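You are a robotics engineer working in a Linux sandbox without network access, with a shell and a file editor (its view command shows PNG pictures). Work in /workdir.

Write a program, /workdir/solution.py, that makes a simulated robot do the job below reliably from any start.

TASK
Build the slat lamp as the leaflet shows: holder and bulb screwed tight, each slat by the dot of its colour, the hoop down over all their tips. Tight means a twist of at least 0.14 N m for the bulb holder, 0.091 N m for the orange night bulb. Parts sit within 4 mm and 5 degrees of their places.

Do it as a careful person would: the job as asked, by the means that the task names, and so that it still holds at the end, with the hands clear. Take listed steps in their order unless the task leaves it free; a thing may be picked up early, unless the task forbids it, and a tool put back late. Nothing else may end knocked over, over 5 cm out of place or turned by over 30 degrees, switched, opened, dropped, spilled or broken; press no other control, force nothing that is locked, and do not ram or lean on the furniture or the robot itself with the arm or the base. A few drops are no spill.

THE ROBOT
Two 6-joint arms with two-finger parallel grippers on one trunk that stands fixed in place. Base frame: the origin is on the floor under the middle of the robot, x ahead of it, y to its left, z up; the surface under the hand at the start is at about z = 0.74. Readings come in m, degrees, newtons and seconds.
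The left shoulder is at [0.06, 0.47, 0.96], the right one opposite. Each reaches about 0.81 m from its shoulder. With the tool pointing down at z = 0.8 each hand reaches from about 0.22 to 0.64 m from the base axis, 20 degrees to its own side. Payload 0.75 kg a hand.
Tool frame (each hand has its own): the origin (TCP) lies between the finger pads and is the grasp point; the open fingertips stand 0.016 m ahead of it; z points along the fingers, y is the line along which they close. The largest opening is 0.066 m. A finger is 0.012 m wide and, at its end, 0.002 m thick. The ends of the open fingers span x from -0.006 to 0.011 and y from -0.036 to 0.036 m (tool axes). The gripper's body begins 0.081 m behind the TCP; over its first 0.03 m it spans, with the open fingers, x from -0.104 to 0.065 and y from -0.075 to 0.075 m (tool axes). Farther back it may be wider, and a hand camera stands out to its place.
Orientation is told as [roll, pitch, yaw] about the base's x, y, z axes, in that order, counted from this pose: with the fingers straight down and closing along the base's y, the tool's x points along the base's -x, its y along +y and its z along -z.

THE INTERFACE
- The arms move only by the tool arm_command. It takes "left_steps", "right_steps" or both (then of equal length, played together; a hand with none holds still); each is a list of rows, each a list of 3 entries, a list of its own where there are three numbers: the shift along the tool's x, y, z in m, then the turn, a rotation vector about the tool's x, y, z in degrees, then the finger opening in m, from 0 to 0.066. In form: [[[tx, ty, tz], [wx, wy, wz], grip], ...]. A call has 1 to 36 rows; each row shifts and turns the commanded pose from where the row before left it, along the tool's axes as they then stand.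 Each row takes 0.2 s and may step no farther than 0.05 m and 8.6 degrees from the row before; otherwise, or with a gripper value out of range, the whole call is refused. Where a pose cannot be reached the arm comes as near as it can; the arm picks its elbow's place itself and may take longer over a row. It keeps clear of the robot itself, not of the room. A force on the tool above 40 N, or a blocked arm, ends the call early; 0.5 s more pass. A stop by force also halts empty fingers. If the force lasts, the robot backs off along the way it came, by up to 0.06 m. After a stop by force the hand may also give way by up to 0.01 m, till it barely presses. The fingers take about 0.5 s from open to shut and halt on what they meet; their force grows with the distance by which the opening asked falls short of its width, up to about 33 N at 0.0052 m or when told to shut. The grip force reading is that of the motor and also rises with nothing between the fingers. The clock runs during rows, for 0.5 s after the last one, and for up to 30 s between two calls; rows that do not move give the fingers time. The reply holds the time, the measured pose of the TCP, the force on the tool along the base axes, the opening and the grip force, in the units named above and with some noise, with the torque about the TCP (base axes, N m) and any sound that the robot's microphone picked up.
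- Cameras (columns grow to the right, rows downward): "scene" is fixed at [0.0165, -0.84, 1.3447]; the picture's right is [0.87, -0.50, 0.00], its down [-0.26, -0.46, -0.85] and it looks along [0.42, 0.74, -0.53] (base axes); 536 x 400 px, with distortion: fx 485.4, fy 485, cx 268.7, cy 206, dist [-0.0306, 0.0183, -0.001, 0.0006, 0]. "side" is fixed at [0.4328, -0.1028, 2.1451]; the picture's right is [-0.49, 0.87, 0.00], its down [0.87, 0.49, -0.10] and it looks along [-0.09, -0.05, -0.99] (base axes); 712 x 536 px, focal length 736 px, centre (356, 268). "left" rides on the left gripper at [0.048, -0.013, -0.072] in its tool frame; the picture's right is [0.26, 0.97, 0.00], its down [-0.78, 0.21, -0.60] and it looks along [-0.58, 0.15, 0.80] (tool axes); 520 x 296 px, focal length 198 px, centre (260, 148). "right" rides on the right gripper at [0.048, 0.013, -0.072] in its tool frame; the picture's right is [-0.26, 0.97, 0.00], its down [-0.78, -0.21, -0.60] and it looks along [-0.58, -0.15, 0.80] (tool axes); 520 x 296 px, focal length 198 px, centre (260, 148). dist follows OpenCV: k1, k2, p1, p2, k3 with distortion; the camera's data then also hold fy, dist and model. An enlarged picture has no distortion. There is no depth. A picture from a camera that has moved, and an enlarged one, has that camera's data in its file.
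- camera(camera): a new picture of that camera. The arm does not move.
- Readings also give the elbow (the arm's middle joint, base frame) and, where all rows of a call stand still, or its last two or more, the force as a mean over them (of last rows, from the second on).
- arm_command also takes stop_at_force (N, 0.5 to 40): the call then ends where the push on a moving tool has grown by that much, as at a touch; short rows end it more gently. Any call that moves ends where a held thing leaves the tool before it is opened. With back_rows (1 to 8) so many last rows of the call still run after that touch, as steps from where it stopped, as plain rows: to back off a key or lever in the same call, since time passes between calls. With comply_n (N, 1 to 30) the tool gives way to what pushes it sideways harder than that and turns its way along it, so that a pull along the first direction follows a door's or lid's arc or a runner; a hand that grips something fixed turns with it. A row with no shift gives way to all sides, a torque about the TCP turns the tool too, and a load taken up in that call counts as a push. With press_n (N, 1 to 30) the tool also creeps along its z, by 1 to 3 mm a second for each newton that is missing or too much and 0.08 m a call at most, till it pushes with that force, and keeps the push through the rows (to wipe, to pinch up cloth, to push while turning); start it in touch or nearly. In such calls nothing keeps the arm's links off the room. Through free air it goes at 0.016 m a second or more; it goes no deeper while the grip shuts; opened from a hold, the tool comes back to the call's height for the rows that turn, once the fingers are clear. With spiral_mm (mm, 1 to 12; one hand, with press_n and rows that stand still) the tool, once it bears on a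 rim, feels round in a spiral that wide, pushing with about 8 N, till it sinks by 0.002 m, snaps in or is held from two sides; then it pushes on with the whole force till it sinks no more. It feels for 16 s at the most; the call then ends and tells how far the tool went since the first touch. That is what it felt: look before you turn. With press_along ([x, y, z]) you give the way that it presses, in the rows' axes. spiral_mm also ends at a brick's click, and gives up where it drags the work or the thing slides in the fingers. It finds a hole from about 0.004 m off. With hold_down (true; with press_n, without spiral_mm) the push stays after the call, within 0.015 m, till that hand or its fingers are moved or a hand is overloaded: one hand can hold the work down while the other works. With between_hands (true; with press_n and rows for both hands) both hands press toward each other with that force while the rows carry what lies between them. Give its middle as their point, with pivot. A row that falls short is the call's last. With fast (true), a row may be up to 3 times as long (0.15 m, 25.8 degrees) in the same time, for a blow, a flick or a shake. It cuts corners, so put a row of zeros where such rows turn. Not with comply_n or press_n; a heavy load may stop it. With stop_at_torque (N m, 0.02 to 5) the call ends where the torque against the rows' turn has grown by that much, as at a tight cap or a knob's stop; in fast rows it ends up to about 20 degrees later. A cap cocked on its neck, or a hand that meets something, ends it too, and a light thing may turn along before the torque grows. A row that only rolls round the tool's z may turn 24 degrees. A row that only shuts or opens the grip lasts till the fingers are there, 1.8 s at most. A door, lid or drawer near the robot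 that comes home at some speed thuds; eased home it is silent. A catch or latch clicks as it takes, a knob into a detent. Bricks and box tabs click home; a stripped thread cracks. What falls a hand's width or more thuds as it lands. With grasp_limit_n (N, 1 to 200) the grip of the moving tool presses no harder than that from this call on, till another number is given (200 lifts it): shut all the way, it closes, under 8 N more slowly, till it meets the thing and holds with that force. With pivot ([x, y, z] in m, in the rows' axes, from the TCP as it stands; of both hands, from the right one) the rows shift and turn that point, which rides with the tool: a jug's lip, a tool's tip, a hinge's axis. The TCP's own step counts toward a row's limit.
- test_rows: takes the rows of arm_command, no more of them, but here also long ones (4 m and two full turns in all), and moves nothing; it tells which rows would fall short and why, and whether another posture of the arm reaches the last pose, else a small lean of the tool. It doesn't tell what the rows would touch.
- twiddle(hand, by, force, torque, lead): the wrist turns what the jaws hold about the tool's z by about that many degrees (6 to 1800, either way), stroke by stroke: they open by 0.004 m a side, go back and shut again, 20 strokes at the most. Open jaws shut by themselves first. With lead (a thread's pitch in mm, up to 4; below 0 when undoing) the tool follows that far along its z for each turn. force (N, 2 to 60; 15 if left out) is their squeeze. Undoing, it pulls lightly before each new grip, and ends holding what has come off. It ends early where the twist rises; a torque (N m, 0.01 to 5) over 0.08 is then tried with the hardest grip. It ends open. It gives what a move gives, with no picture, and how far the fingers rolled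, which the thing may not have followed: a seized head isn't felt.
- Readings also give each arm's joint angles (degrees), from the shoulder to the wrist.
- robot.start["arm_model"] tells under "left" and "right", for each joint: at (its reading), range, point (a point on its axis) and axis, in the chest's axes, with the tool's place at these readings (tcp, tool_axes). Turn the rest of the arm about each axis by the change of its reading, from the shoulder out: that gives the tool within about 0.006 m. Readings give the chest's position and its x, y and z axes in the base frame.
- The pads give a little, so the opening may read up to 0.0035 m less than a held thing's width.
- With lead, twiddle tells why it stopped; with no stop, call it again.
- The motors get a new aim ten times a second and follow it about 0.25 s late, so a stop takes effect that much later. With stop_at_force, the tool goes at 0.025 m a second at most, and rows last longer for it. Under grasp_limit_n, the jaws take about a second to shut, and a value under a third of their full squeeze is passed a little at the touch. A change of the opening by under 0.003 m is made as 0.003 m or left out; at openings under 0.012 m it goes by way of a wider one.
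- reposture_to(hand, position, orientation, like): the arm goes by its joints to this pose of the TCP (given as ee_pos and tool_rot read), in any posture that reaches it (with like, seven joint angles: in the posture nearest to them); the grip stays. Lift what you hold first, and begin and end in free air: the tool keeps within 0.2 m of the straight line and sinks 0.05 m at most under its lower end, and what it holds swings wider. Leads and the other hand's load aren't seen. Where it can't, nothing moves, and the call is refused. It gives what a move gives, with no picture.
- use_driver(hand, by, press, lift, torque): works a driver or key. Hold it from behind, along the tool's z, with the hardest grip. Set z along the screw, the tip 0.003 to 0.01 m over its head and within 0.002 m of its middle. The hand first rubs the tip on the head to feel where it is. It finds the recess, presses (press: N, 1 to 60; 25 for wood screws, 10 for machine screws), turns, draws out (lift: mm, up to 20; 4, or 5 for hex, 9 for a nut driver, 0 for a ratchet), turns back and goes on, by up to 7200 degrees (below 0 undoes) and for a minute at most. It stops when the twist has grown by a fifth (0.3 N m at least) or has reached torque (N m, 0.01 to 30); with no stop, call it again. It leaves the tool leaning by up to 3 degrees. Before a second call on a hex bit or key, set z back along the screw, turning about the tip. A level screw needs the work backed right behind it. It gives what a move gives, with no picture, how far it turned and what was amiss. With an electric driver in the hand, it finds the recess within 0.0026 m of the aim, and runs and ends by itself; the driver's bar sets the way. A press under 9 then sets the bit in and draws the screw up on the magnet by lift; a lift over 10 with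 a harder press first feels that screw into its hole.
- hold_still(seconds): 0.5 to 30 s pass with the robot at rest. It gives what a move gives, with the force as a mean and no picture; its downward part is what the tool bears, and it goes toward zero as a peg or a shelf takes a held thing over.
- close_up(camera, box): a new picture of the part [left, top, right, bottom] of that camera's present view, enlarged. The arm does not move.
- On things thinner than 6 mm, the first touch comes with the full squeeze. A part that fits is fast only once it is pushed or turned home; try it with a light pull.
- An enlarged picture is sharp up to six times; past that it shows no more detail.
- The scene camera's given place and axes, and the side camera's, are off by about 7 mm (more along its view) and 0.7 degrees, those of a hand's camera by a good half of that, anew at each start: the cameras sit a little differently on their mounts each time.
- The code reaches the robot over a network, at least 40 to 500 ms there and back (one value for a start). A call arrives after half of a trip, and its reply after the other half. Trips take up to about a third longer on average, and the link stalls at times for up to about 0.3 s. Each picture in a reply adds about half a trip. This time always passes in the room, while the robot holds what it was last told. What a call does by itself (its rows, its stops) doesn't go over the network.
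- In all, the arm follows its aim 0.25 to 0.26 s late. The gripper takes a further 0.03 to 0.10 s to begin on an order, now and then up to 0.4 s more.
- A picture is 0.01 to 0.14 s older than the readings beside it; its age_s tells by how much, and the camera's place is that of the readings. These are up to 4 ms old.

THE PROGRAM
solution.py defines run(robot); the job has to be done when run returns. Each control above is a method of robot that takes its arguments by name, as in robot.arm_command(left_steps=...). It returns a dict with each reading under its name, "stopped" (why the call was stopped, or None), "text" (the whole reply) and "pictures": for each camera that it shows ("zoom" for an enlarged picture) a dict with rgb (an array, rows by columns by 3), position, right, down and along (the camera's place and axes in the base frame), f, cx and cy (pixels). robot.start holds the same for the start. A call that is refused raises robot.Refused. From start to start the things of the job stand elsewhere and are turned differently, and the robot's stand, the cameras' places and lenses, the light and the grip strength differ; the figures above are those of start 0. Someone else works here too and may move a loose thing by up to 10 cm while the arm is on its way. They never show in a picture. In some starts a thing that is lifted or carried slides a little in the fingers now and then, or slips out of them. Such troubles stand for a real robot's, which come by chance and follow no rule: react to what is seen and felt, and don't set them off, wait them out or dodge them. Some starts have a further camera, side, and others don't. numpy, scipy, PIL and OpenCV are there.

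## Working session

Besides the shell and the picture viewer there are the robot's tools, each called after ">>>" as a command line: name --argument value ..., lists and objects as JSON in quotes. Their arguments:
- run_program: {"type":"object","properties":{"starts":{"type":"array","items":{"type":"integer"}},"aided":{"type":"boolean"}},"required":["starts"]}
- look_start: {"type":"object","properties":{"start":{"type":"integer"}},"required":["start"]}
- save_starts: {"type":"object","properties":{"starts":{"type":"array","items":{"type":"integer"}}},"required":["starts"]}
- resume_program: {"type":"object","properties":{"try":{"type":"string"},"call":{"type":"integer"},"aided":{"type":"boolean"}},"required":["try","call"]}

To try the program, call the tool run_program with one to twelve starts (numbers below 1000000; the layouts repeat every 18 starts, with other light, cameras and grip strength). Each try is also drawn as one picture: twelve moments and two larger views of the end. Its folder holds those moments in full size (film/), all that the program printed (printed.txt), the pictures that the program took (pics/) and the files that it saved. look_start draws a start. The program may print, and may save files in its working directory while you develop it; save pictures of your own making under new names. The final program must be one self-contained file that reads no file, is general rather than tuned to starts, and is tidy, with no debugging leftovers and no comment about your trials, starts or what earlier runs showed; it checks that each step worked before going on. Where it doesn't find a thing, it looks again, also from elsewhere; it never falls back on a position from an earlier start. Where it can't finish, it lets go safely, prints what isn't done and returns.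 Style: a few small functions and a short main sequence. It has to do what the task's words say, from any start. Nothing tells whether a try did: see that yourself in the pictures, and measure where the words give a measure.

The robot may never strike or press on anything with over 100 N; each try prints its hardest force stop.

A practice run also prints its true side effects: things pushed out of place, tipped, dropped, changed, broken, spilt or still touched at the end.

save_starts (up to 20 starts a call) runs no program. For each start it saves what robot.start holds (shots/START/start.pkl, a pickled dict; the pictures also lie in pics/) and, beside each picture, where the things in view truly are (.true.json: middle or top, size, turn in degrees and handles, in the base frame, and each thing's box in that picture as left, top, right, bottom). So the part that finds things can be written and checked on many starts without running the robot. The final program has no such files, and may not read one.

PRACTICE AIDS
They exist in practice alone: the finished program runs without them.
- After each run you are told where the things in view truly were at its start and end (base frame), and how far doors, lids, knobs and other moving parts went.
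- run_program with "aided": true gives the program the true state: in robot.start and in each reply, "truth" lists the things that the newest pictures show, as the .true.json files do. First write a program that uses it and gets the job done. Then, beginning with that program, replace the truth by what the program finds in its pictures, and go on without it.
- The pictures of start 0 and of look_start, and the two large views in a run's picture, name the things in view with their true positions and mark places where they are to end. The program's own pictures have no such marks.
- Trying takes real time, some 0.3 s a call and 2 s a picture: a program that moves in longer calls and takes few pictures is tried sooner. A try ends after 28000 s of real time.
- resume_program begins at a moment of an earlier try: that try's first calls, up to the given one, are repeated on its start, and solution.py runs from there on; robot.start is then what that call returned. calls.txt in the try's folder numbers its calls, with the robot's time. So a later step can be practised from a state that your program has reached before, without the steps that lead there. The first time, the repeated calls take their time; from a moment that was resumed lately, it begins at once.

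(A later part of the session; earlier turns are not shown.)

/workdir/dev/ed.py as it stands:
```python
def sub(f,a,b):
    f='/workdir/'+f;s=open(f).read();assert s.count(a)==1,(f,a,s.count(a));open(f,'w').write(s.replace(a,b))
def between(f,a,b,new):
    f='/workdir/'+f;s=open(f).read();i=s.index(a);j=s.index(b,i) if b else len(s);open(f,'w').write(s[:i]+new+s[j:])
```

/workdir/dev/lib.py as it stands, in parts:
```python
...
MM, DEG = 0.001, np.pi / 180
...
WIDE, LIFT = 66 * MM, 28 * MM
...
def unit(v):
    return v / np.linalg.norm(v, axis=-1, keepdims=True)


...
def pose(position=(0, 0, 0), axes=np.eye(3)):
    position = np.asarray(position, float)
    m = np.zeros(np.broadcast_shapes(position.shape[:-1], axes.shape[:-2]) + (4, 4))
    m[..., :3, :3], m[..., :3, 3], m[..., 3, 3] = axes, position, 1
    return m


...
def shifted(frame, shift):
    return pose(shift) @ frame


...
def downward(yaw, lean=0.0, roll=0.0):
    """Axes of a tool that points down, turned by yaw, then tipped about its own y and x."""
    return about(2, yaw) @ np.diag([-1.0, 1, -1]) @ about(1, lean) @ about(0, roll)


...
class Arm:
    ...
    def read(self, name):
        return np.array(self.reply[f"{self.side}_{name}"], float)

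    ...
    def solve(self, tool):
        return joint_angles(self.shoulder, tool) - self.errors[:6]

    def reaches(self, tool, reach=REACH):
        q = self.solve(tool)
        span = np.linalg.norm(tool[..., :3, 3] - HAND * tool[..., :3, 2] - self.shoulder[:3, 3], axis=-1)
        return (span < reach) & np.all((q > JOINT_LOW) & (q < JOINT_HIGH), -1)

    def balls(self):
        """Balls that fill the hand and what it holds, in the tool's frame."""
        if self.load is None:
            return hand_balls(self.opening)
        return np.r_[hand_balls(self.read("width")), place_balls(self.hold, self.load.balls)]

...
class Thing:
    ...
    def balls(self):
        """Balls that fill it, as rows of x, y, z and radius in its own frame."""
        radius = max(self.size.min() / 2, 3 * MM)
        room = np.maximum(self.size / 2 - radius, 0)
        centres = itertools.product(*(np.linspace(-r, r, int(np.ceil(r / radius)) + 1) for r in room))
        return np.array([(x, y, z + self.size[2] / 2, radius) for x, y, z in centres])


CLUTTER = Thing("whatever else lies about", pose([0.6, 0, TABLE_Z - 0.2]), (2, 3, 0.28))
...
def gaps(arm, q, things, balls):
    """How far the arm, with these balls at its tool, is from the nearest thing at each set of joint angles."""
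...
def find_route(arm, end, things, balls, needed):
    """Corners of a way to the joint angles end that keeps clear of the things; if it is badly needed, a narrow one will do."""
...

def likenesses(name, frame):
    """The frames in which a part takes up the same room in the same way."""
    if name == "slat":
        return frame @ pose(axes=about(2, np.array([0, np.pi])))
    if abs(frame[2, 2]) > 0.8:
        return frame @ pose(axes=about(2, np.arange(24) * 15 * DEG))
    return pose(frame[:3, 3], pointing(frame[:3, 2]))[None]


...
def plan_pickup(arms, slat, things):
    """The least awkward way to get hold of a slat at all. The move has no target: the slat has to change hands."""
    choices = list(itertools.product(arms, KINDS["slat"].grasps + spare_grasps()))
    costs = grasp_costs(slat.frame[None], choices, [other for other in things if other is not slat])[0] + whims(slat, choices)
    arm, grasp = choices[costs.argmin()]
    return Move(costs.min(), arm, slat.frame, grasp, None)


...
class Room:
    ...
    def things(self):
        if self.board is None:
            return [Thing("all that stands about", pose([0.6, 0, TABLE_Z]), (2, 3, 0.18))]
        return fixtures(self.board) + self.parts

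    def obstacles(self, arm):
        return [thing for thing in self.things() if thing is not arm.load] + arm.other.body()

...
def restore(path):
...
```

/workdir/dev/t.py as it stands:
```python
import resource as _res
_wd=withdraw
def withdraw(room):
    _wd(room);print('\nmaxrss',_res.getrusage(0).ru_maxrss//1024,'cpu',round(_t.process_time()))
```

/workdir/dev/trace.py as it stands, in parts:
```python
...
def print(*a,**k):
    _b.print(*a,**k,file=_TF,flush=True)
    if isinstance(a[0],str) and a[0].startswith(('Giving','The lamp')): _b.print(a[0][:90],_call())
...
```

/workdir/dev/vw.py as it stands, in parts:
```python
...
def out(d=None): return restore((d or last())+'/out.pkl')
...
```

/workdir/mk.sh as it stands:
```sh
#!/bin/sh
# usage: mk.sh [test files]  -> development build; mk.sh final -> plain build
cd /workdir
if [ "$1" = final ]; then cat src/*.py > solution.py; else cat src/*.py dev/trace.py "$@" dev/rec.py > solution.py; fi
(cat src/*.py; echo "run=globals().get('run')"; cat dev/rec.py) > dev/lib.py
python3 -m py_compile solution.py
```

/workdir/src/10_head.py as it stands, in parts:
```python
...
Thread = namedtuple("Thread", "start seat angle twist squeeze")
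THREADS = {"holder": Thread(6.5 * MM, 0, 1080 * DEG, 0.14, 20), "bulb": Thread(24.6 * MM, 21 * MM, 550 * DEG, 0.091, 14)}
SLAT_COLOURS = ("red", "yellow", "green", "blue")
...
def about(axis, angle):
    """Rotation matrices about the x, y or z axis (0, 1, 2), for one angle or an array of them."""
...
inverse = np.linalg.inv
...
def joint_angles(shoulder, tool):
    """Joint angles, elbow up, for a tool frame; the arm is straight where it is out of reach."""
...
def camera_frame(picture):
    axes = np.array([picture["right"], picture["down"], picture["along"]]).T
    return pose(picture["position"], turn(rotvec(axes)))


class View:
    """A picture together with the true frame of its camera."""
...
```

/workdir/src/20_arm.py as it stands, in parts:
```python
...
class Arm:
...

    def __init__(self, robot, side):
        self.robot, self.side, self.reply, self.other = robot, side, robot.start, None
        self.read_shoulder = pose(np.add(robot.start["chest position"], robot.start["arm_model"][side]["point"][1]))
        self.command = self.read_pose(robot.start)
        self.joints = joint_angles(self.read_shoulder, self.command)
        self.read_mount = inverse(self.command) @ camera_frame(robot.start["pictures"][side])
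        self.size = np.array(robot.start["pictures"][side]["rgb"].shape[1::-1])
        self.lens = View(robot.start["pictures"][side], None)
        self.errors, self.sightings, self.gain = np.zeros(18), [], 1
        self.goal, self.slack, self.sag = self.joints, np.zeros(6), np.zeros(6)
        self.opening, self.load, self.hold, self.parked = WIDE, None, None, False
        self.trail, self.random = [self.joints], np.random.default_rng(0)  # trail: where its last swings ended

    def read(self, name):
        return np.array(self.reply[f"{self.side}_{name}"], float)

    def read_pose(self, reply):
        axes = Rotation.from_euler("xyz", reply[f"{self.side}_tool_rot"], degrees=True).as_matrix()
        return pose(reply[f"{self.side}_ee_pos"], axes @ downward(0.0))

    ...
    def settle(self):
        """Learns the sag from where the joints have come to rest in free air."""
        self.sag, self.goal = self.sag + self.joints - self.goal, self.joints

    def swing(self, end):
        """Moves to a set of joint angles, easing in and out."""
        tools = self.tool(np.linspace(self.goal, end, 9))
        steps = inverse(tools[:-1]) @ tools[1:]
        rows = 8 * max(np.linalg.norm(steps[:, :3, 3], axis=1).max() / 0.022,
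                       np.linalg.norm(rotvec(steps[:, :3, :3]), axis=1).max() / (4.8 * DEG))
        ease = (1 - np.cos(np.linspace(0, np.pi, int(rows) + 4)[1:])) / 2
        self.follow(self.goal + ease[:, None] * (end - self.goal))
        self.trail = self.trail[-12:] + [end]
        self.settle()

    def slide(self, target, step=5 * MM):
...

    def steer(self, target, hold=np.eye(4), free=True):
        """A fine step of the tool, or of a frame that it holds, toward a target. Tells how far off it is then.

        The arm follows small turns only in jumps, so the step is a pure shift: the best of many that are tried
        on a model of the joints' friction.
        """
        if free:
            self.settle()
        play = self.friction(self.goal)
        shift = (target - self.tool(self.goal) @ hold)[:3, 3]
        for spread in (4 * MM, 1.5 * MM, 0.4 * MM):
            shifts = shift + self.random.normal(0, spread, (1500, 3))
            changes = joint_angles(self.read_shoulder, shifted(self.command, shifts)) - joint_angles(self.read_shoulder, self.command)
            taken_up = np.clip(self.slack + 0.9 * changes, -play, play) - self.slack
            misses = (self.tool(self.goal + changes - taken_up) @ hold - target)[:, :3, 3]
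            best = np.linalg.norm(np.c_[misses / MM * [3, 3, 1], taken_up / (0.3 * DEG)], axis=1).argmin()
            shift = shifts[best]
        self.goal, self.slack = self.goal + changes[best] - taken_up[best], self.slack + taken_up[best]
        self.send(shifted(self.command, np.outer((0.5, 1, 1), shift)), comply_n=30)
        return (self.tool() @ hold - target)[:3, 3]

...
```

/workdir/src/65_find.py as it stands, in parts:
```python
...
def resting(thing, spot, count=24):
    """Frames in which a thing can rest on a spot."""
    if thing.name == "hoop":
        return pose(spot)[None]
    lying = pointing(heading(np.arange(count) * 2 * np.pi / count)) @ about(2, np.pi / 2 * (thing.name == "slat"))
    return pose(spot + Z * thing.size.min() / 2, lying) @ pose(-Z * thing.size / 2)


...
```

```bash
cd /workdir && grep -n -B3 -A3 'Mishap' runs/044_start311/trace.txt | cut -c1-420; echo; grep -n -B3 -A3 'Mishap' runs/044_start310/trace.txt | cut -c1-420
```

```text
20-    low -0.1 [0.8 1.2 27.7][-0.3 -0.3 20.4][-0.0 -0.6 18.4][-0.2 -0.2 15.9][0.3 -0.5 11.2][0.0 0.6 4.3][0.6 0.4 1.4][1.2 0.5 -0.1] rot [-0.2 -0.0 -0.2] [0.3 0.0 0.3] dots7/0.1 lamp [-0.2 -1.3 0.3 0.0 0.0 0.2]
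21-    desc True [-0.7 0.6 28.3][-0.2 -0.5 14.4][1.1 0.6 4.9][0.3 0.1 0.1]   [stopped at call 382 arm_command stopped in row 3 (right hand): the held thing left the tool; the commanded pose is now the measured one ]
22-
23: screw 648 deg, med 0.05 [0.20 0.18 0.15 0.18 0.08 0.14 0.04 0.02]Mishap: the right arm stopped in row 3 (right hand): the held thing left the tool; the commanded pose is now the measured one.
24- dots5/0.4 lamp [-1.1 0.4 3.9 0.4 0.2 1.3]
25-    desc True [-1.1 0.0 24.5][-0.6 -0.7 14.1][0.7 -0.5 5.9][0.5 0.1 0.0]
26- screw 84 deg, med 0.20 [0.10 0.21 0.20 0.14 0.29 0.12 0.26]
27-@407 take slat green [103 155 28] r cost 34 lean 45 w18 ->[48 -0 -16] #27 c0.91 [0.5 0.6 0.0 -0.8 0.4 -0.1]
28-    desc True [0.8 -0.3 18.6][-0.1 0.7 16.0][0.2 -0.6 2.5][0.2 -0.5 -0.9] w16.7 lamp [-0.0 -0.0 0.0 0.0 0.0 0.0]
29-    watch dots4/0.1 #28 c0.86 [-0.6 -3.9 0.6 -2.1 0.6 -0.4]
30:    low 11.7 [-0.8 -1.8 27.7][0.1 0.5 24.3][2.3 3.2 23.9][-1.9 -1.9 16.3][-0.3 -0.7 16.9][1.5 0.6 14.5][1.9 -1.0 12.1][2.8 -0.9 11.7] rot [-0.2 -0.4 -0.0] [-1.5 -0.7 -0.1]Mishap: the slat did not go all the way down.
31- lamp [-0.0 -0.0 0.0 0.0 0.0 0.0]
32-    watch dots4/0.1 #29 c0.84 [-0.8 0.3 0.8 -0.1 0.5 -1.0]
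33:    low 12.4 [0.1 0.0 29.3][-0.0 0.5 22.6][-0.2 0.0 20.3][-0.5 0.0 14.9][1.9 -0.7 12.7][3.3 -0.5 12.6][4.7 -0.2 12.4] rot [-0.1 0.4 0.4] [-1.7 0.2 0.2]Mishap: the slat did not go all the way down.
34- lamp [-0.0 -0.0 0.0 0.0 0.0 0.0]
35-    watch dots5/0.1 #30 c0.81 [0.4 -0.6 0.5 -0.6 0.2 -1.1]
36:    low 12.5 [-1.6 0.2 27.2][2.5 -0.4 25.6][0.3 -0.0 22.8][-0.9 -0.4 19.1][-0.9 0.4 15.0][1.7 0.8 14.4][4.7 -0.1 13.1][5.4 -0.1 12.5] rot [-0.6 -0.1 -0.0] [-1.9 -0.6 -0.2]Mishap: the slat did not go all the way down.
37- lamp [-0.0 -0.0 0.0 0.0 0.0 0.0]
38-    watch dots4/0.1 dots1/0.0 #31 c0.86 [1.0 1.5 1.8 1.1 -1.1 0.7]
39-    low 0.6 [1.3 -0.4 28.7][-0.6 -0.1 24.5][-0.8 0.7 21.6][0.4 -0.1 18.7][1.5 -0.3 16.5][-0.7 -0.1 17.9][0.3 -0.2 14.9][0.4 0.3 8.2][0.4 0.3 3.9][0.4 0.4 0.6] rot [0.1 -0.2 0.3] [-0.3 -0.2 0.2] #32 c0.90 [0.2 -0.0 -3.3 1.0 0.5 -0.0] exam@498 #33 c0.78 [0.2 -0.8 -0.4 -0.0 -0.2 -1.0] again [50.0 1.5 42.7] [0.00 0.02 1.00]
--
64-@670 take slat green [10 -155 33] r cost 8 lean 5 w3 ->[-24 -42 -16] #52 c0.87 [-0.4 -2.6 0.0 -2.5 -0.1 0.2]
65-    desc True [-0.4 -0.6 21.4][-0.2 0.4 9.5][0.2 0.5 5.2][-0.5 0.1 0.4] w2.0 dots3/0.0 lamp [-0.0 0.2 0.1 -0.1 -0.1 0.0]
66-    own #53 c0.86 [-4.1 0.4 -0.1 0.2 1.8 -0.1]
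67:    low 15.4 [0.0 1.1 28.9][-0.4 -1.3 22.7][-1.0 -0.7 19.6][-0.1 -0.1 17.1][1.4 2.0 15.3][2.3 2.7 15.2][2.3 2.3 15.4] rot [-0.3 0.0 -0.1] [1.1 -0.7 0.3]Mishap: the slat did not go all the way down.
68- dots2/0.0 lamp [0.1 -0.1 -0.1 0.0 0.0 0.0]
69-    watch dots6/0.1 dots6/0.1 #54 c0.86 [3.9 -0.4 0.3 -0.3 -2.0 0.2]
70-    low 0.4 [-0.8 0.8 30.4][0.2 0.2 22.7][-0.1 -0.0 20.8][-0.2 0.0 17.7][0.2 0.2 13.7][0.2 0.0 7.9][-0.7 0.0 3.3][0.8 0.8 0.4] rot [0.1 0.1 0.3] [0.3 0.2 0.3] #55 c0.84 [-0.1 -0.0 0.7 -1.1 -0.0 0.4]

27-@410 take slat blue [55 156 33] l cost 17 lean 35 w3 ->[42 24 -16] #36 c0.85 [-1.2 -2.2 0.1 -2.1 -0.6 -0.0]
28-    desc True [-0.3 -0.5 21.6][0.2 0.4 11.3][0.1 0.4 5.0][-0.4 -0.3 0.4] w2.0 dots1/0.0 lamp [0.3 -2.0 0.4 -0.0 -0.0 -0.1]
29-    watch dots6/0.2 route 20s dots8/0.1 #37 c0.86 [0.5 -1.2 0.4 -0.5 0.3 0.8]
30:    low 12.0 [2.2 -1.6 29.7][-3.0 2.1 19.4][1.9 -1.6 17.8][0.2 0.3 16.2][-0.5 0.5 12.6][-0.2 0.5 12.8][1.1 -1.0 12.0] rot [-0.0 -0.7 -0.5] [-0.1 -0.7 -0.0]Mishap: the slat did not go all the way down.
31- dots1/0.0 lamp [-0.7 0.4 -0.5 0.0 0.0 -0.1]
32-    watch dots7/0.2 route 20s dots4/0.1 #38 c0.87 [-1.4 0.3 0.3 0.1 0.8 0.4]
33:    low 15.1 [0.1 0.1 28.9][-1.2 0.6 21.3][3.0 -2.4 24.6][-1.0 1.1 21.7][0.1 0.1 22.3][0.8 -0.7 22.3][0.8 -0.7 21.8][-1.1 1.4 16.4][-0.5 0.1 17.3][0.1 -0.4 15.2][0.9 -1.1 15.1] rot [-0.1 0.2 -0.5] [0.0 -0.1 -0.2]Mishap: the slat did not go all the way down.
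34- lamp [-0.0 0.0 0.0 -0.0 -0.0 0.0]
35-    watch dots4/0.0  !find_route@475: there is no free way for the right arm
36- dots9/0.1 #39 c0.85 [0.4 0.1 0.7 0.1 -0.9 -0.2]
--
47-@568 take slat yellow [-130 154 33] r cost 9 lean 10 w3 ->[0 48 -16] #47 c0.88 [-0.7 -0.2 -0.0 -1.6 -0.2 0.2]
48-    desc True [-1.5 -0.3 19.8][0.4 0.2 13.9][0.3 -0.4 5.1][-0.5 0.1 -0.7] w2.0 dots3/0.0 lamp [-0.5 0.1 0.0 -0.0 0.0 0.0]
49-    own #48 c0.83 [0.9 -0.7 0.4 -0.2 -0.9 0.6]
50:    low 14.2 [0.9 0.8 26.4][-0.4 0.4 26.6][-0.3 -0.1 26.1][0.0 -0.4 23.1][0.1 -0.7 21.0][-0.5 0.8 17.4][0.9 0.7 14.9][0.8 0.8 14.8][0.6 1.0 14.2] rot [0.1 0.1 0.3] [1.0 -0.6 0.2]Mishap: the slat did not go all the way down.
51- dots3/0.0 lamp [-0.1 -0.1 -0.2 0.0 0.0 -0.0]
52-    watch dots8/0.2 dots8/0.1 #49 c0.89 [-0.5 0.2 -0.2 0.2 0.9 1.3]
53-    low 0.3 [-1.2 -0.5 27.6][-0.2 -0.2 22.9][-0.6 -0.1 22.3][0.3 1.2 20.7][0.5 -0.8 17.4][-0.1 0.2 14.0][-0.4 0.3 8.3][-0.2 0.6 5.8][0.2 0.0 0.3] rot [-0.1 -0.0 0.0] [0.3 -0.4 0.1] #50 c0.85 [0.1 0.6 0.2 0.4 0.3 -0.1]
--
79-    desc True [0.3 0.7 21.4][-0.0 0.1 13.0][0.1 -1.3 3.0][-0.7 -0.3 0.3] w2.0 dots2/0.0 lamp [0.0 0.4 -0.3 -0.0 -0.0 0.2]
80-    own #70 c0.80 [-0.3 -0.7 0.4 -0.2 -0.5 0.5]
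81-    low 0.4 [-0.2 -0.0 27.2][-0.3 1.0 23.9][-0.1 -0.9 20.8][-0.0 -0.0 17.7][0.2 0.1 13.8][0.4 0.3 8.4][0.3 0.6 4.1][0.1 0.3 0.4] rot [0.1 0.1 0.4] [-0.1 0.1 0.2] #71 c0.84 [0.2 0.9 0.8 0.4 -0.2 0.6]
82:@813 take hoop brown [-49 260 -23] l cost 17 lean 40 w22 ->[0 0 99] #72 c0.13 [0.0 0.0 0.0 -0.0 0.0 0.0]Mishap: the hoop is not where it was.
83- exam@818 #73 c0.15 [0.0 0.0 0.0 -0.0 0.0 0.0]
84-@826 locate hoop exam@832 #75 c0.79 [0.2 -0.1 -0.8 0.2 0.2 -0.6] -> [46 269 -23] [-0.00 0.00 1.00] again [46.2 269.1 -22.4] [0.00 -0.00 1.00]
85-@836 take hoop brown [46 269 -22] l cost 17 lean 40 w22 ->[0 0 99] #76 c0.78 [-0.8 -0.0 -0.1 0.0 0.3 1.2]
```

```bash
cd /workdir && sed -n 8,26p runs/044_start301/trace.txt | cut -c1-420; echo; grep -h ' screw ' runs/044_*/trace.txt runs/043_*/trace.txt | cut -c1-110; ls runs/044_start311; cat runs/044_start311/printed.txt | tail -30
```

```text
 exam@124 #28 c0.22 [0.0 -0.0 0.0 0.0 -0.0 -0.0] ev[-0.06 -0.00] ev[-0.00 -0.06] ev[-0.11 -0.00] ev[-0.00 -0.12]
@131 locate holder exam@133 #31 c0.79 [1.8 -0.3 -1.3 -0.2 -0.8 -0.7] ev[0.00 -0.00] ev[-0.00 0.08] ev[-0.01 -0.00] ev[-0.00 0.02] -> [6 -205 -14] [-0.07 -1.00 0.00] again [6.3 -205.2 -14.4] [-1.00 0.01 0.00]
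@139 take holder cream [6 -205 -14] r cost 11 lean 45 w30 ->[0 0 6] #32 c0.83 [-0.2 0.1 -0.5 0.5 -0.1 0.0]
    desc True [1.3 -0.4 22.2][0.6 0.6 13.1][-0.9 0.7 5.1][-0.0 -0.7 -1.0] w28.9 route 6s dots4/0.1 lamp [-0.1 0.1 0.1 0.0 0.1 -0.1]
    own #33 c0.76 [-0.1 0.1 0.5 -0.3 0.3 0.0]
    low -1.7 [0.2 -0.4 15.4][1.0 0.6 9.9][0.7 1.0 9.5][-1.4 -1.9 4.0][-0.1 0.4 6.3][-0.1 0.4 2.5][0.1 0.1 -1.7] rot [0.0 -0.3 -0.1] [0.3 -0.2 -0.0] dots7/0.1 lamp [0.4 -0.1 -0.2 -0.1 -0.2 0.0]
    desc True [-0.6 -0.5 27.1][0.4 0.2 14.3][-0.3 0.9 7.0][-0.6 0.8 -0.4]
 screw 1080 deg, med 0.05 [0.00 0.08 0.06 0.08 0.04 0.03 0.16 0.29]
@280 take bulb orange [90 -288 -18] r cost 17 lean -65 w26 ->[0 0 25] #34 c0.75 [-0.1 -0.7 -0.4 -0.7 0.4 0.0]
    desc True [0.3 0.6 21.1][-0.3 0.6 12.4][1.6 -0.5 5.5][1.0 -0.2 1.2] w23.3 dots2/0.1 lamp [-0.3 0.2 -0.3 0.1 0.0 -0.7]
    watch dots3/0.0 dots4/0.0 #35 c0.72 [-0.3 -0.7 -0.7 -0.1 0.7 0.2]
    low 0.5 [-0.4 0.2 27.0][-0.5 -1.0 20.1][-0.3 -0.3 18.6][-0.7 0.2 15.3][-0.1 0.3 10.6][0.2 -0.3 6.0][0.4 -0.2 1.4][0.1 -0.2 0.5] rot [-0.4 0.1 -0.5] [-0.7 0.3 -0.2] dots7/0.0 lamp [0.2 0.5 0.4 -0.1 -0.0 0.1]
    desc True [0.3 -0.2 27.3][0.2 0.2 14.4][-0.6 0.0 5.5][0.0 -0.8 -0.3]   [stopped at call 388 arm_command stopped in row 3 (right hand): the held thing left the tool; the commanded pose is now the measured one ]

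 screw 672 deg, med 0.05 [0.10 0.20 0.21 0.22 0.21 0.08 0.06 0.02]Mishap: the right arm stopped in row 3 (right hand): the held thing left the tool; the commanded pose is now the measured one.
 dots7/0.1 lamp [2.6 2.7 0.0 0.0 0.0 0.6]
    desc True [-1.4 0.8 25.1][-0.0 0.6 13.7][0.6 -0.1 6.3][-0.6 -0.3 0.2]   [stopped at call 430 arm_command stopped in row 3 (right hand): the held thing left the tool; the commanded pose is now the measured one ]

 screw 312 deg, med 0.15 [0.24 0.20 0.19 0.11 0.04 0.02 0.07 -0.03]Mishap: the right arm stopped in row 3 (right hand): the held thing left the tool; the commanded pose is now the measured one.

 screw 1080 deg, med 0.05 [0.02 0.08 0.04 0.07 0.06 0.07 0.16 0.30]
 screw 588 deg, med 0.05 [0.00 0.01 0.09 0.16 0.21 0.15 0.20 0.25]
 screw 1080 deg, med 0.05 [0.00 0.08 0.06 0.08 0.04 0.03 0.16 0.29]
 screw 672 deg, med 0.05 [0.10 0.20 0.21 0.22 0.21 0.08 0.06 0.02]Mishap: the right arm stopped in row 3 (righ
 screw 312 deg, med 0.15 [0.24 0.20 0.19 0.11 0.04 0.02 0.07 -0.03]Mishap: the right arm stopped in row 3 (rig
 screw 24 deg, med 0.26 [0.28 0.24]
 screw 1080 deg, med 0.06 [0.12 0.07 0.01 0.12 0.03 0.04 0.14 0.29]
 screw 564 deg, med 0.06 [0.09 0.00 0.11 0.09 0.13 0.11 0.09 0.28]
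 screw 1080 deg, med 0.05 [0.01 0.05 0.02 0.02 0.10 0.09 0.23 0.31]
 screw 552 deg, med 0.04 [0.00 0.02 0.03 0.02 0.06 0.10 0.22 0.27]
 screw 1104 deg, med 0.05 [0.10 0.08 0.07 0.03 0.11 0.21 0.26 0.30] plan 4s
 screw 564 deg, med 0.04 [0.04 0.03 0.05 0.04 0.13 0.11 0.16 0.24]
 screw 1092 deg, med 0.05 [0.04 0.06 0.07 0.02 0.06 0.15 0.22 0.35]
 screw 564 deg, med 0.05 [-0.02 0.09 0.00 0.08 0.13 0.15 0.17 0.32]
 screw 1104 deg, med 0.04 [0.04 0.14 0.10 0.03 0.15 0.21 0.12 0.36]
 screw 552 deg, med 0.06 [0.03 0.00 -0.02 -0.01 0.06 0.15 0.13 0.24]
 screw 1104 deg, med 0.05 [0.06 -0.01 0.05 0.10 0.20 0.25 0.26 0.32]
 screw 552 deg, med 0.04 [-0.03 0.02 0.06 0.09 0.07 0.20 0.20 0.24]
 screw 1092 deg, med 0.05 [0.02 0.04 0.04 0.06 0.07 0.15 0.26 0.39] plan 5s
 screw 648 deg, med 0.05 [0.20 0.18 0.15 0.18 0.08 0.14 0.04 0.02]Mishap: the right arm stopped in row 3 (righ
 screw 84 deg, med 0.20 [0.10 0.21 0.20 0.14 0.29 0.12 0.26]
 screw 1080 deg, med 0.07 [0.03 0.11 0.07 0.04 0.07 0.11 0.27 0.34]
 screw 564 deg, med 0.05 [0.03 0.01 0.06 0.04 0.15 0.18 0.14 0.33]
 screw 1080 deg, med 0.06 [0.04 0.08 0.04 0.08 0.06 0.10 0.23 0.31]
 screw 564 deg, med 0.06 [0.07 -0.02 0.02 0.01 0.11 0.12 0.20 0.29]
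 screw 1080 deg, med 0.05 [0.04 0.03 0.00 0.03 0.03 0.04 0.18 0.31]
 screw 552 deg, med 0.04 [0.03 0.07 0.07 0.04 0.10 0.18 0.21 0.29]
 screw 1080 deg, med 0.06 [0.10 0.10 0.15 0.06 0.10 0.09 0.15 0.30]
 screw 576 deg, med 0.04 [0.03 0.02 0.06 0.09 0.11 0.09 0.22 0.28]
 screw 1092 deg, med 0.06 [0.06 0.06 0.00 0.03 0.04 0.13 0.28 0.41] plan 4s
 screw 564 deg, med 0.03 [0.01 -0.01 0.01 0.02 0.06 0.15 0.21 0.31]
 screw 1092 deg, med 0.06 [0.04 0.02 0.01 0.02 0.14 0.18 0.14 0.32]
 screw 612 deg, med 0.06 [0.14 0.13 0.18 0.16 0.13 0.09 0.14 0.29]
 screw 1092 deg, med 0.07 [-0.02 0.03 0.01 0.08 0.04 0.21 0.18 0.45] plan 4s
 screw 564 deg, med 0.03 [0.04 0.02 0.00 0.06 0.10 0.18 0.20 0.28]
 screw 1092 deg, med 0.05 [0.03 0.06 0.03 0.05 0.10 0.15 0.30 0.36]
 screw 552 deg, med 0.04 [0.08 -0.01 0.06 0.04 0.07 0.13 0.19 0.25]
 screw 1092 deg, med 0.07 [0.07 0.10 0.06 0.06 0.13 0.20 0.25 0.35] plan 4s
 screw 552 deg, med 0.04 [0.06 0.05 0.04 0.05 0.11 0.17 0.16 0.29]
 screw 1104 deg, med 0.07 [0.07 0.08 0.05 0.09 0.14 0.23 0.25 0.47]
 screw 564 deg, med 0.03 [0.07 0.02 -0.01 0.05 0.13 0.17 0.19 0.37]
 screw 1080 deg, med 0.05 [0.01 0.00 0.04 0.02 0.05 0.04 0.15 0.29]
 screw 552 deg, med 0.05 [0.03 0.02 0.04 0.04 0.07 0.19 0.15 0.24]
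 screw 1140 deg, med 0.07 [0.10 0.14 0.23 0.14 0.06 0.25 0.23 0.39]
 screw 564 deg, med 0.03 [0.00 0.02 0.03 0.06 0.13 0.08 0.20 0.30]
 screw 1068 deg, med 0.05 [0.02 0.13 0.10 0.09 0.07 0.02 0.09 0.28]
 screw 576 deg, med 0.04 [0.10 0.08 0.04 0.17 0.16 0.21 0.19 0.33]
 screw 1080 deg, med 0.05 [0.02 0.01 0.04 0.11 0.04 0.05 0.15 0.32]
 screw 552 deg, med 0.05 [0.06 0.01 0.05 0.03 0.11 0.17 0.22 0.30]
 screw 1092 deg, med 0.05 [0.12 0.12 0.08 0.02 0.03 0.22 0.22 0.59]
 screw 552 deg, med 0.03 [0.09 0.09 0.00 0.09 0.13 0.20 0.14 0.36]
calls.txt
ck_find_base.pkl
ck_find_parts.pkl
ck_put_in_slat0.pkl
ck_put_in_slat1.pkl
ck_put_in_slat10.pkl
ck_put_in_slat11.pkl
ck_put_in_slat2.pkl
ck_put_in_slat3.pkl
ck_put_in_slat4.pkl
ck_put_in_slat5.pkl
ck_put_in_slat6.pkl
ck_put_in_slat7.pkl
ck_put_in_slat8.pkl
ck_put_in_slat9.pkl
ck_put_on_hoop.pkl
ck_screw_inbulb.pkl
ck_screw_inholder.pkl
ck_withdraw.pkl
film
film.png
log.pkl
out.pkl
pics
printed.txt
solution.py
trace.txt
The lamp is built. 914
```

```bash
cd /workdir && cat dev/rec.py dev/vw.py dev/ed.py | head -150; cat dev/t_dr.py; ls dev
```

```text
import pickle as _pk, time as _tm, traceback as _tb
np.set_printoptions(precision=2,suppress=True,linewidth=190)
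class Rec:
    def __init__(s,r): s._r=r; s.start=r.start; s.Refused=r.Refused; s.log=[]; s.base=0
    def __reduce__(s): return (int,())
    def __getattr__(s,n):
        f=getattr(s._r,n)
        def g(**k):
            try: o=f(**k)
            except s.Refused as e: s.log.append((n,k,str(e))); raise
            d=dict(o)
            if d.get('pictures'):
                d['pictures']={c:{**p,'rgb':cv2.imencode('.png',np.ascontiguousarray(p['rgb']))[1]} for c,p in o['pictures'].items()}
            s.log.append((n,k,d))
            if o.get('stopped'): print('   [stopped at call',s.base+len(s.log),n,o['stopped'],']')
            return o
        return g
def _flat(o,memo):
    if o is REC: return ('__robot__',)
    if hasattr(o,'_fields'): return ('__nt__',type(o).__name__,_flat(list(o),memo))
    if type(o).__module__==Rec.__module__ and not isinstance(o,type):
        if id(o) not in memo:
            memo[id(o)]=None; memo[id(o)]=(type(o).__name__,_flat(o.__dict__,memo))
        return ('__obj__',id(o))
    if isinstance(o,dict): return {k:_flat(v,memo) for k,v in o.items()}
    if isinstance(o,(list,tuple)): return type(o)(_flat(v,memo) for v in o)
    return o
def save(name,o):
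    memo={};f=_flat(o,memo);_pk.dump((REC.base+len(REC.log),f,memo),open(name+'.pkl','wb'))
def checkpoint(name,o):
    save('ck_'+name,o);print('checkpoint',name,'call',REC.base+len(REC.log))
def restore(path):
    n,f,memo=_pk.load(open(path,'rb'));objs={k:globals()[v[0]].__new__(globals()[v[0]]) for k,v in memo.items()}
    def un(o):
        if isinstance(o,tuple) and len(o) and isinstance(o[0],str):
            if o[0]=='__robot__': return REC
            if o[0]=='__nt__': return globals()[o[1]](*un(o[2]))
            if o[0]=='__obj__': return objs[o[1]]
        if isinstance(o,dict): return {k:un(v) for k,v in o.items()}
        if isinstance(o,(list,tuple)): return type(o)(un(v) for v in o)
        return o
    for k,v in memo.items(): objs[k].__dict__=un(v[1])
    if REC is not None: REC.base=n
    return un(f)
REC=None;OUT=[]
_run=run
def run(robot):
    r=Rec(robot); globals()['REC']=r
    try: _run(r)
    except Exception as e:
        tb=_tb.extract_tb(e.__traceback__);m='\nCRASH '+repr(e)+str([f'{t.name}:{t.lineno}' for t in tb[-4:]]);print(m);__import__('builtins').print(m)
    finally:
        _pk.dump((r.start,r.log),open('log.pkl','wb'));save('out',OUT)
import sys,pickle,glob
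from lib import *
from PIL import Image, ImageDraw
np.set_printoptions(precision=2,suppress=True,linewidth=190)
def last(pat='*'): return sorted(glob.glob('/workdir/runs/'+pat))[-1]
def loadviews(d):
    out=[]
    for n,dd in pickle.load(open(d+'/views.pkl','rb')):
        v=View.__new__(View);v.__dict__=dd;out.append((n,v))
    return out
def sheet(ims,cols=3,scale=1,out='/workdir/m.png',names=None):
    ims=[Image.fromarray(np.clip(i,0,255).astype(np.uint8)) for i in ims]
    if scale!=1: ims=[i.resize((int(i.width*scale),int(i.height*scale)),Image.LANCZOS) for i in ims]
    w=max(i.width for i in ims);h=max(i.height for i in ims);m=Image.new('RGB',(w*min(cols,len(ims)),h*((len(ims)+cols-1)//cols)))
    for k,i in enumerate(ims):
        ImageDraw.Draw(i).text((3,3),str(names[k] if names else k),fill=(255,0,255));m.paste(i,(k%cols*w,k//cols*h))
    m.save(out)
def draw(v,lines,im=None,col=(255,0,255),closed=False):
    im=np.ascontiguousarray(v.rgb.copy()) if im is None else im
    for P in lines:
        u=np.clip((v.pixels(np.array(P,float))-0.5)*16,-1e6,1e6).astype(np.int32);cv2.polylines(im,[u],closed,col,1,cv2.LINE_AA,4)
    return im
def gridim(v,o,ax,ay,half,step,tick):
    a=np.arange(-half,half+1e-9,step);P=o+a[None,:,None]*ax+a[:,None,None]*ay
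    im=np.ascontiguousarray(v.colours(v.pixels(P)).astype(np.uint8));n=len(a);ov=im.copy()
    for t in np.arange(-int(half/tick),int(half/tick)+1):
        i=int(round((half+t*tick)/step));c=(255,0,0) if t==0 else (0,100,255)
        cv2.line(ov,(i,0),(i,n),c,1);cv2.line(ov,(0,i),(n,i),c,1)
    im=cv2.addWeighted(im,.7,ov,.3,0)
    for t in np.arange(-int(half/tick),int(half/tick)+1):
        i=int(round((half+t*tick)/step));cv2.putText(im,f'{t*tick*1e3:.0f}',(i-6,n-3),0,0.33,(255,0,0));cv2.putText(im,f'{t*tick*1e3:.0f}',(0,i+3),0,0.33,(255,0,0))
    return im
def startviews(s):
    d=pickle.load(open(f'/workdir/shots/{s}/start.pkl','rb'));import json
    T={}
    for c in d['pictures']:
        for t in json.load(open(f'/workdir/shots/{s}/pics/000_{c}.true.json'))['things']: T[t['name']]=t
    return {c:View(p,camera_frame(p)) for c,p in d['pictures'].items()},T
def ray(v,u): return v.frame[:3,:3]@np.r_[(np.array(u)-v.centre)/v.focal,1]
def tri(*vu):
    A=0;b=0
    for v,u in vu:
        d=unit(ray(v,u));M=np.eye(3)-np.outer(d,d);A=A+M;b=b+M@v.frame[:3,3]
    return np.linalg.solve(A,b)
def onz(v,u,z):
    d=ray(v,u);return v.frame[:3,3]+d*(z-v.frame[2,3])/d[2]
import lib
class W: pass
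lib.W=W
def out(d=None): return restore((d or last())+'/out.pkl')
def layout(s):
    import json
    d=pickle.load(open(f'/workdir/shots/{s}/start.pkl','rb'));T={}
    for c in d['pictures']:
        for t in json.load(open(f'/workdir/shots/{s}/pics/000_{c}.true.json'))['things']: T[t['name']]=t
    class Rb: start=d
    return Rb,T
def up(v,hiding=None):
    v.smooth=cv2.GaussianBlur(v.rgb,(0,0),0.8);v.hiding=np.zeros((0,4)) if hiding is None else hiding;return v
def wballs(T,b): return np.c_[place(T,b[:,:3]),b[:,3]]
def show(v,name,frame,im=None,col=(255,0,255)):
    im=np.ascontiguousarray(v.rgb.copy()) if im is None else im
    P,N,m=outline(v,name,frame)
    for u in v.pixels(P): cv2.circle(im,tuple(((u-0.5)*16).astype(int)),12,col,-1,cv2.LINE_AA,4)
    return im
def lying(c,az,length):
    z=heading(np.array(az*DEG));return pose(np.array(c)-z*length/2,np.array([Z,np.cross(z,Z),z]).T)
def unpack(d):
    v=View.__new__(View);v.rgb=cv2.imdecode(d['png'],1);v.focal,v.centre,v.frame=d['focal'],d['centre'],d['frame'];v.floor=d.get('floor',0);return up(v,d['hiding'].astype(float))
def fitim(o,k=0,im=None):
    v=unpack(o[2][k]);im=show(v,o[1],o[3],im,col=(0,255,255));return show(v,o[1],o[4],im)
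def fits(ids,d=None,cols=3,scale=1):
    O=out(d);L=[(i,k) for i in ids for k in range(len(O[i][2]))]
    sheet([fitim(O[i],k) for i,k in L],cols,scale,names=[f'#{i} c{O[i][5]:.2f}' for i,k in L])
def sub(f,a,b):
    f='/workdir/'+f;s=open(f).read();assert s.count(a)==1,(f,a,s.count(a));open(f,'w').write(s.replace(a,b))
def between(f,a,b,new):
    f='/workdir/'+f;s=open(f).read();i=s.index(a);j=s.index(b,i) if b else len(s);open(f,'w').write(s[:i]+new+s[j:])
_DROP={};_N=[0]
_travel=travel
def travel(room,arm,tool):
    if arm.load is not None and _N[0] in _DROP:
        f=_DROP.pop(_N[0])
        park(room,arm.other)
        C=np.r_[[arm.goal],find_route(arm,arm.solve(tool),room.obstacles(arm),arm.balls(),False)]
        P=arm.tool(C)[:,:3,3];L=np.r_[0,np.cumsum(np.linalg.norm(np.diff(P,axis=0),axis=1))];s=np.interp(f*L[-1],L,np.arange(len(L)));k=int(s)
        for c in C[1:k+1]: arm.swing(c)
        arm.swing(C[k]+(s-k)*(C[k+1]-C[k]))
        print(f' DROP@{_call()} at',_f((arm.load.frame[:3,3]-room.lamp[:3,3])/MM,0),end='')
        arm.load=None;arm.grip(arm.read('width')+14*MM);raise Trouble('dropped')
    _travel(room,arm,tool)
_p2=persist
def persist(room,step,*a):
    if _N[0]==0:
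        rnd=np.random.default_rng(int(abs(REC.start['left_ee_pos'][0])*1e4));k=rnd.integers(4)
        for n in [5+k,9+k,13+k,rnd.choice([4,4,17,17,3])]: _DROP[int(n)]=rnd.uniform(.05,.98)
    _N[0]+=1
    try: _p2(room,step,*a)
    except DeadEnd as e:
        print('\nLOST',e)
        if step is not put_in_slat or any(x.load for x in room.arms): raise
        room.chosen[a[0]].on_lamp=True
_pm=next_move
def next_move(room,thing,home):
    try: return _pm(room,thing,home)
    except Trouble as e:
        save(f'ck_unreach{_N[0]}',room);raise DeadEnd(str(e))
_sp=search_patch;_SP={}
def search_patch(room,thing,*a):
    _SP[_N[0]]=_SP.get(_N[0],0)+1
    if _N[0]>2 and _SP[_N[0]]>9: raise DeadEnd('not found')
    return _sp(room,thing,*a)
an.py
base0.py
base1.py
cal1.py
cal2.py
cal3.py
cal4.py
common.py
ed.py
ex.py
fb.py
fb2.py
fb3.py
feas.py
feas2.py
feas3.py
fl.py
fo.py
fr.py
fr1.py
fr10.py
fr2.py
fr3.py
fr4.py
fr5.py
fr6.py
fr7.py
fr8.py
fr9.py
hh.py
hs.pkl
hs.py
hs2.py
hs3.py
hs4.py
hw.py
hw2.py
jl.py
kin.py
kin2.py
kin3.py
kin4.py
lib.py
ls.py
mv.py
plot.py
pnp0.pkl
pnp0.py
pnp13.pkl
pnp7.pkl
pr.py
q.py
rec.py
scan1.py
src_old1
src_old2
src_old3
src_old4
src_old5
src_old6
src_old7
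steps.py
t.py
t_dr.py
t_fr.py
t_hp.py
t_sl.py
t_survey.py
th.py
tr.py
tr2.py
tr3.py
trace.py
views0.pkl
vw.py
w2.py
```

```bash
cd /workdir && cp -r src dev/src_old8 && ./mk.sh dev/t.py && cd dev && cat > nw.py <<'E'
from vw import *
import time
d='/workdir/runs/044_start303'
O=out(d);room=restore(d+'/ck_put_in_slat0.pkl')
slat=min((p for p in room.parts if p.name=='slat'),key=lambda p:np.linalg.norm((p.middle-room.lamp[:3,3])/MM-[53,156,32]))
slat.frame=O[43][4]
print((slat.middle-room.lamp[:3,3])/MM, slat.frame[:3,2])
for a in room.arms:
    a.opening=WIDE;a.load=None
    a.joints=a.goal=a.solve(pose([0.3,a.read_shoulder[1,3],1.05],downward(0.0)));a.trail=[a.goal]
for tries in range(1,9):
    slat.tries=tries
    m=plan_pickup(room.arms,slat,room.things());arm=m.arm;arm.opening=m.grasp.opening
    tool=slat.frame@m.grasp.tool;T=shifted(tool,-LIFT*tool[:3,2]);q=arm.solve(T)
    obs=room.obstacles(arm)
    gs={t.name+str(i):gaps(arm,q[None],[t],arm.balls())[0]/MM for i,t in enumerate(obs)}
    print(tries,arm.side,round(m.cost),'reach',arm.reaches(T),'q',q/DEG,'z',tool[:3,2],{k:round(v,1) for k,v in gs.items() if v<15},'clutter',gaps(arm,q[None],[CLUTTER],arm.balls())/MM)
    for needed in (False,True):
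        t=time.time()
        try: r=len(find_route(arm,q,obs,arm.balls(),needed))
        except NoWay: r='no'
        print('   ',needed,r,round(time.time()-t,1))
    arm.opening=WIDE
E
python3 nw.py
```

```text
[34.95 18.9  35.73] [-0.49 -0.28  0.82]
1 left 36 reach True q [-59.59 -38.23  81.75  93.26  23.16 -68.13] z [ 0.69 -0.38 -0.62] {'slat16': np.float64(11.2), 'slat20': np.float64(4.7), 'holder23': np.float64(9.9), 'bulb24': np.float64(11.9)} clutter [-17.08]
    False no 13.8
    True no 14.2
2 left 36 reach True q [-59.59 -38.23  81.75  93.26  23.16 -68.13] z [ 0.69 -0.38 -0.62] {'slat16': np.float64(11.2), 'slat20': np.float64(4.7), 'holder23': np.float64(9.9), 'bulb24': np.float64(11.9)} clutter [-17.08]
    False no 14.7
    True no 15.8
3 left 37 reach True q [-59.59 -38.23  81.75  93.26  23.16 -68.13] z [ 0.69 -0.38 -0.62] {'slat16': np.float64(11.2), 'slat20': np.float64(4.7), 'holder23': np.float64(9.9), 'bulb24': np.float64(11.9)} clutter [-17.08]
    False no 16.6
    True no 16.6
4 left 37 reach True q [-59.59 -38.23  81.75  93.26  23.16 -68.13] z [ 0.69 -0.38 -0.62] {'slat16': np.float64(11.2), 'slat20': np.float64(4.7), 'holder23': np.float64(9.9), 'bulb24': np.float64(11.9)} clutter [-17.08]
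    False no 16.0
    True no 15.6
5 left 39 reach True q [-59.59 -38.23  81.75  93.26  23.16 -68.13] z [ 0.69 -0.38 -0.62] {'slat16': np.float64(11.2), 'slat20': np.float64(4.7), 'holder23': np.float64(9.9), 'bulb24': np.float64(11.9)} clutter [-17.08]
    False no 18.2
    True no 15.5
6 left 37 reach True q [-59.59 -38.23  81.75  93.26  23.16 -68.13] z [ 0.69 -0.38 -0.62] {'slat16': np.float64(11.2), 'slat20': np.float64(4.7), 'holder23': np.float64(9.9), 'bulb24': np.float64(11.9)} clutter [-17.08]
    False no 15.7
    True no 15.3
7 left 41 reach True q [-59.59 -38.23  81.75  93.26  23.16 -68.13] z [ 0.69 -0.38 -0.62] {'slat16': np.float64(11.2), 'slat20': np.float64(4.7), 'holder23': np.float64(9.9), 'bulb24': np.float64(11.9)} clutter [-17.08]
    False no 14.4
    True no 19.4
8 left 41 reach True q [-59.59 -38.23  81.75  93.26  23.16 -68.13] z [ 0.69 -0.38 -0.62] {'slat16': np.float64(11.2), 'slat20': np.float64(4.7), 'holder23': np.float64(9.9), 'bulb24': np.float64(11.9)} clutter [-17.08]
    False no 15.0
    True no 17.5
```

```bash
cd /workdir/dev && cat > nw2.py <<'E'
exec(open('nw.py').read().split('for tries')[0])
slat.tries=1
m=plan_pickup(room.arms,slat,room.things());arm=m.arm;arm.opening=m.grasp.opening
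tool=slat.frame@m.grasp.tool;T=shifted(tool,-LIFT*tool[:3,2]);obs=room.obstacles(arm)
for name,way in (('back',-tool[:3,2]),('up',Z),('mix',unit(Z-tool[:3,2]))):
    Ts=shifted(T,np.arange(0,0.16,0.015)[:,None]*way);q=arm.solve(Ts)
    print(name,'reach',arm.reaches(Ts).astype(int));print('  gap',gaps(arm,q,obs,arm.balls())/MM);print('  clut',gaps(arm,q,[CLUTTER],arm.balls())/MM);print('  q5',q[:,4]/DEG,'q4',q[:,3]/DEG)
E
python3 nw2.py
```

```text
[34.95 18.9  35.73] [-0.49 -0.28  0.82]
back reach [1 1 1 1 1 1 1 1 1 1 1]
  gap [ 4.68  1.17 -5.92 -1.52 11.39  7.97 -0.07  2.93 12.52 24.24 36.95]
  clut [-17.08  -7.8    1.47  10.74  20.02  29.29  38.57  47.84  50.    50.    50.  ]
  q5 [23.16 23.72 24.3  24.9  25.52 26.17 26.86 27.59 28.38 29.24 30.19] q4 [93.26 93.58 93.54 93.19 92.54 91.61 90.43 89.02 87.41 85.61 83.67]
up reach [1 1 1 1 1 1 1 1 1 1 1]
  gap [ 4.68  0.14  6.39 12.   17.73 23.12 25.95 33.99 45.16 50.   50.  ]
  clut [-17.08  -2.08  12.92  27.92  42.92  50.    50.    50.    50.    50.    50.  ]
  q5 [23.16 23.16 23.31 23.61 24.08 24.73 25.55 26.53 27.68 28.97 30.41] q4 [93.26 88.94 84.48 79.96 75.44 71.   66.72 62.64 58.8  55.22 51.92]
mix reach [1 1 1 1 1 1 1 1 1 1 1]
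  gap [ 4.68  5.57  2.53  7.92 17.46 29.94 40.16 45.27 50.   50.   50.  ]
  clut [-17.08  -3.58   9.91  23.4   36.89  50.    50.    50.    50.    50.    50.  ]
  q5 [23.16 23.45 23.79 24.18 24.65 25.2  25.86 26.61 27.48 28.47 29.59] q4 [93.26 91.07 88.67 86.09 83.35 80.49 77.56 74.59 71.63 68.72 65.89]
```

```bash
cd /workdir/dev && cat > e1.py <<'E'
from ed import *
import re
sub('src/10_head.py','''THREADS = {"holder": Thread(6.5 * MM, 0, 1080 * DEG, 0.14, 20), "bulb": Thread(24.6 * MM, 21 * MM, 550 * DEG, 0.091, 14)}''',
'''THREADS = {"holder": Thread(6.5 * MM, 0, 1080 * DEG, 0.14, 22),
           "bulb": Thread(24.6 * MM, 21 * MM, 550 * DEG, 0.091, 18)}''')
sub('src/20_arm.py','def steer(self, target, hold=np.eye(4), free=True):','def steer(self, target, hold=np.eye(4)):')
sub('src/20_arm.py','''        if free:
            self.settle()
        play''','''        self.settle()
        play''')
between('src/20_arm.py','    def __init__(self, robot, side):','    def read(self, name):','''    def __init__(self, robot, side):
        start, picture = robot.start, robot.start["pictures"][side]
        self.robot, self.side, self.reply, self.other = robot, side, start, None
        self.command = self.read_pose(start)
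        self.read_shoulder = pose(np.add(start["chest position"], start["arm_model"][side]["point"][1]))
        self.read_mount = inverse(self.command) @ camera_frame(picture)
        self.lens, self.size, self.gain = View(picture, None), np.array(picture["rgb"].shape[1::-1]), 1
        self.errors, self.sightings = np.zeros(18), []  # the calibration, and the pictures that it rests on
        self.joints = self.goal = joint_angles(self.read_shoulder, self.command)  # as they are, and as they are to be
        self.slack, self.sag = np.zeros(6), np.zeros(6)  # what friction and weight take off the command
        self.load, self.hold = None, None  # the thing in the fingers, and its frame in the tool's
        self.trail = [self.joints]  # where the last swings ended
        self.opening, self.parked, self.random = WIDE, False, np.random.default_rng(0)

''')
sub('src/65_find.py',''' @ about(2, np.pi / 2 * (thing.name == "slat"))''','')
for f in ('src/40_sight.py','src/65_find.py','src/70_handle.py'):
    s=open('/workdir/'+f).read()
    s=re.sub(r'\bstarts\b','guesses',s);s=re.sub(r'\btrial\b','likeness',s)
    open('/workdir/'+f,'w').write(s)
E
python3 e1.py; cd ..; sed -i 's/\blikeness\b/suspect/g' src/65_find.py; grep -n 'guesses\|suspect\b' src/*.py | cut -c1-170; grep -n 'steer(' src/*.py | cut -c1-150; awk 'length>120' src/*.py | wc -l; awk 'length>130' src/*.py | wc -l; for f in src/*.py; do tail -c 30 $f | xxd | tail -1; done; python3 -m pyflakes --version; python3 -m pycodestyle --version
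```

```text
src/40_sight.py:128:def fit_part(views, thing, pivot, freedom, guesses):
src/40_sight.py:135:    for change in np.random.default_rng(0).normal(0, 1, (guesses, 6)) * (np.arange(guesses)[:, None] > 0):
src/65_find.py:53:def refit(thing, views, guesses=1):
src/65_find.py:59:    return fit_part(views, thing, pivot, freedom, guesses) > CLEAR
src/65_find.py:97:        suspect = Thing(thing.name, frame, thing.size, thing.colour)
src/65_find.py:98:        if len(middles) < 8 and sum(np.linalg.norm(suspect.middle - middle) < 25 * MM for middle in middles) < 2:
src/65_find.py:99:            middles.append(suspect.middle)
src/65_find.py:100:            way = suspect.middle - view.frame[:3, 3]
src/65_find.py:101:            suspect.frame = shifted(frame, way / way[2] * (room.ground(suspect.middle) - suspect.corners[:, 2].min()))
src/65_find.py:102:            if len(paint(view, thing.name, suspect.frame)) > 12 and room.gap(thing, suspect.frame) > -12 * MM:
src/65_find.py:103:                found.append((fit_part([view], suspect, pose(suspect.middle), sizes(4, 4, 1, 1, 1, 12), 6), suspect.frame))
src/65_find.py:133:            suspect = Thing("slat", middle @ pose(-Z * SLAT / 2), SLAT, thing.colour)
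src/65_find.py:134:            fits.append((fit_part(views, suspect, middle, sizes(3, 3, 5, 3, 3, 15), 2), suspect.frame))
src/70_handle.py:59:    for widening, guesses, needed in ((1, 8, CLEAR + 0.15), (np.array([2.5, 1, 2.5, 1.5, 3, 1.5]), 24, CLEAR)):
src/70_handle.py:60:        if fit_part(views, shape, pads, freedom * widening, guesses) > needed:
src/20_arm.py:134:    def steer(self, target, hold=np.eye(4)):
src/70_handle.py:8:    return any(arm.steer(tool) @ away < limit * MM for limit in (1.5, 2, 3))
src/70_handle.py:29:        arm.steer(shifted(tool, -2.5 * MM * Z))  # it is only as high as the arm is unsure, so feel for what it lies on
src/70_handle.py:92:        off = arm.steer(shifted(target, height * Z), arm.hold) + height * Z
src/80_build.py:91:        arm.steer(tool)
50
13bash: xxd: command not found
bash: xxd: command not found
bash: xxd: command not found
bash: xxd: command not found
bash: xxd: command not found
bash: xxd: command not found
bash: xxd: command not found
bash: xxd: command not found
bash: xxd: command not found
bash: xxd: command not found
python3.13: No module named pyflakes
python3.13: No module named pycodestyle
```

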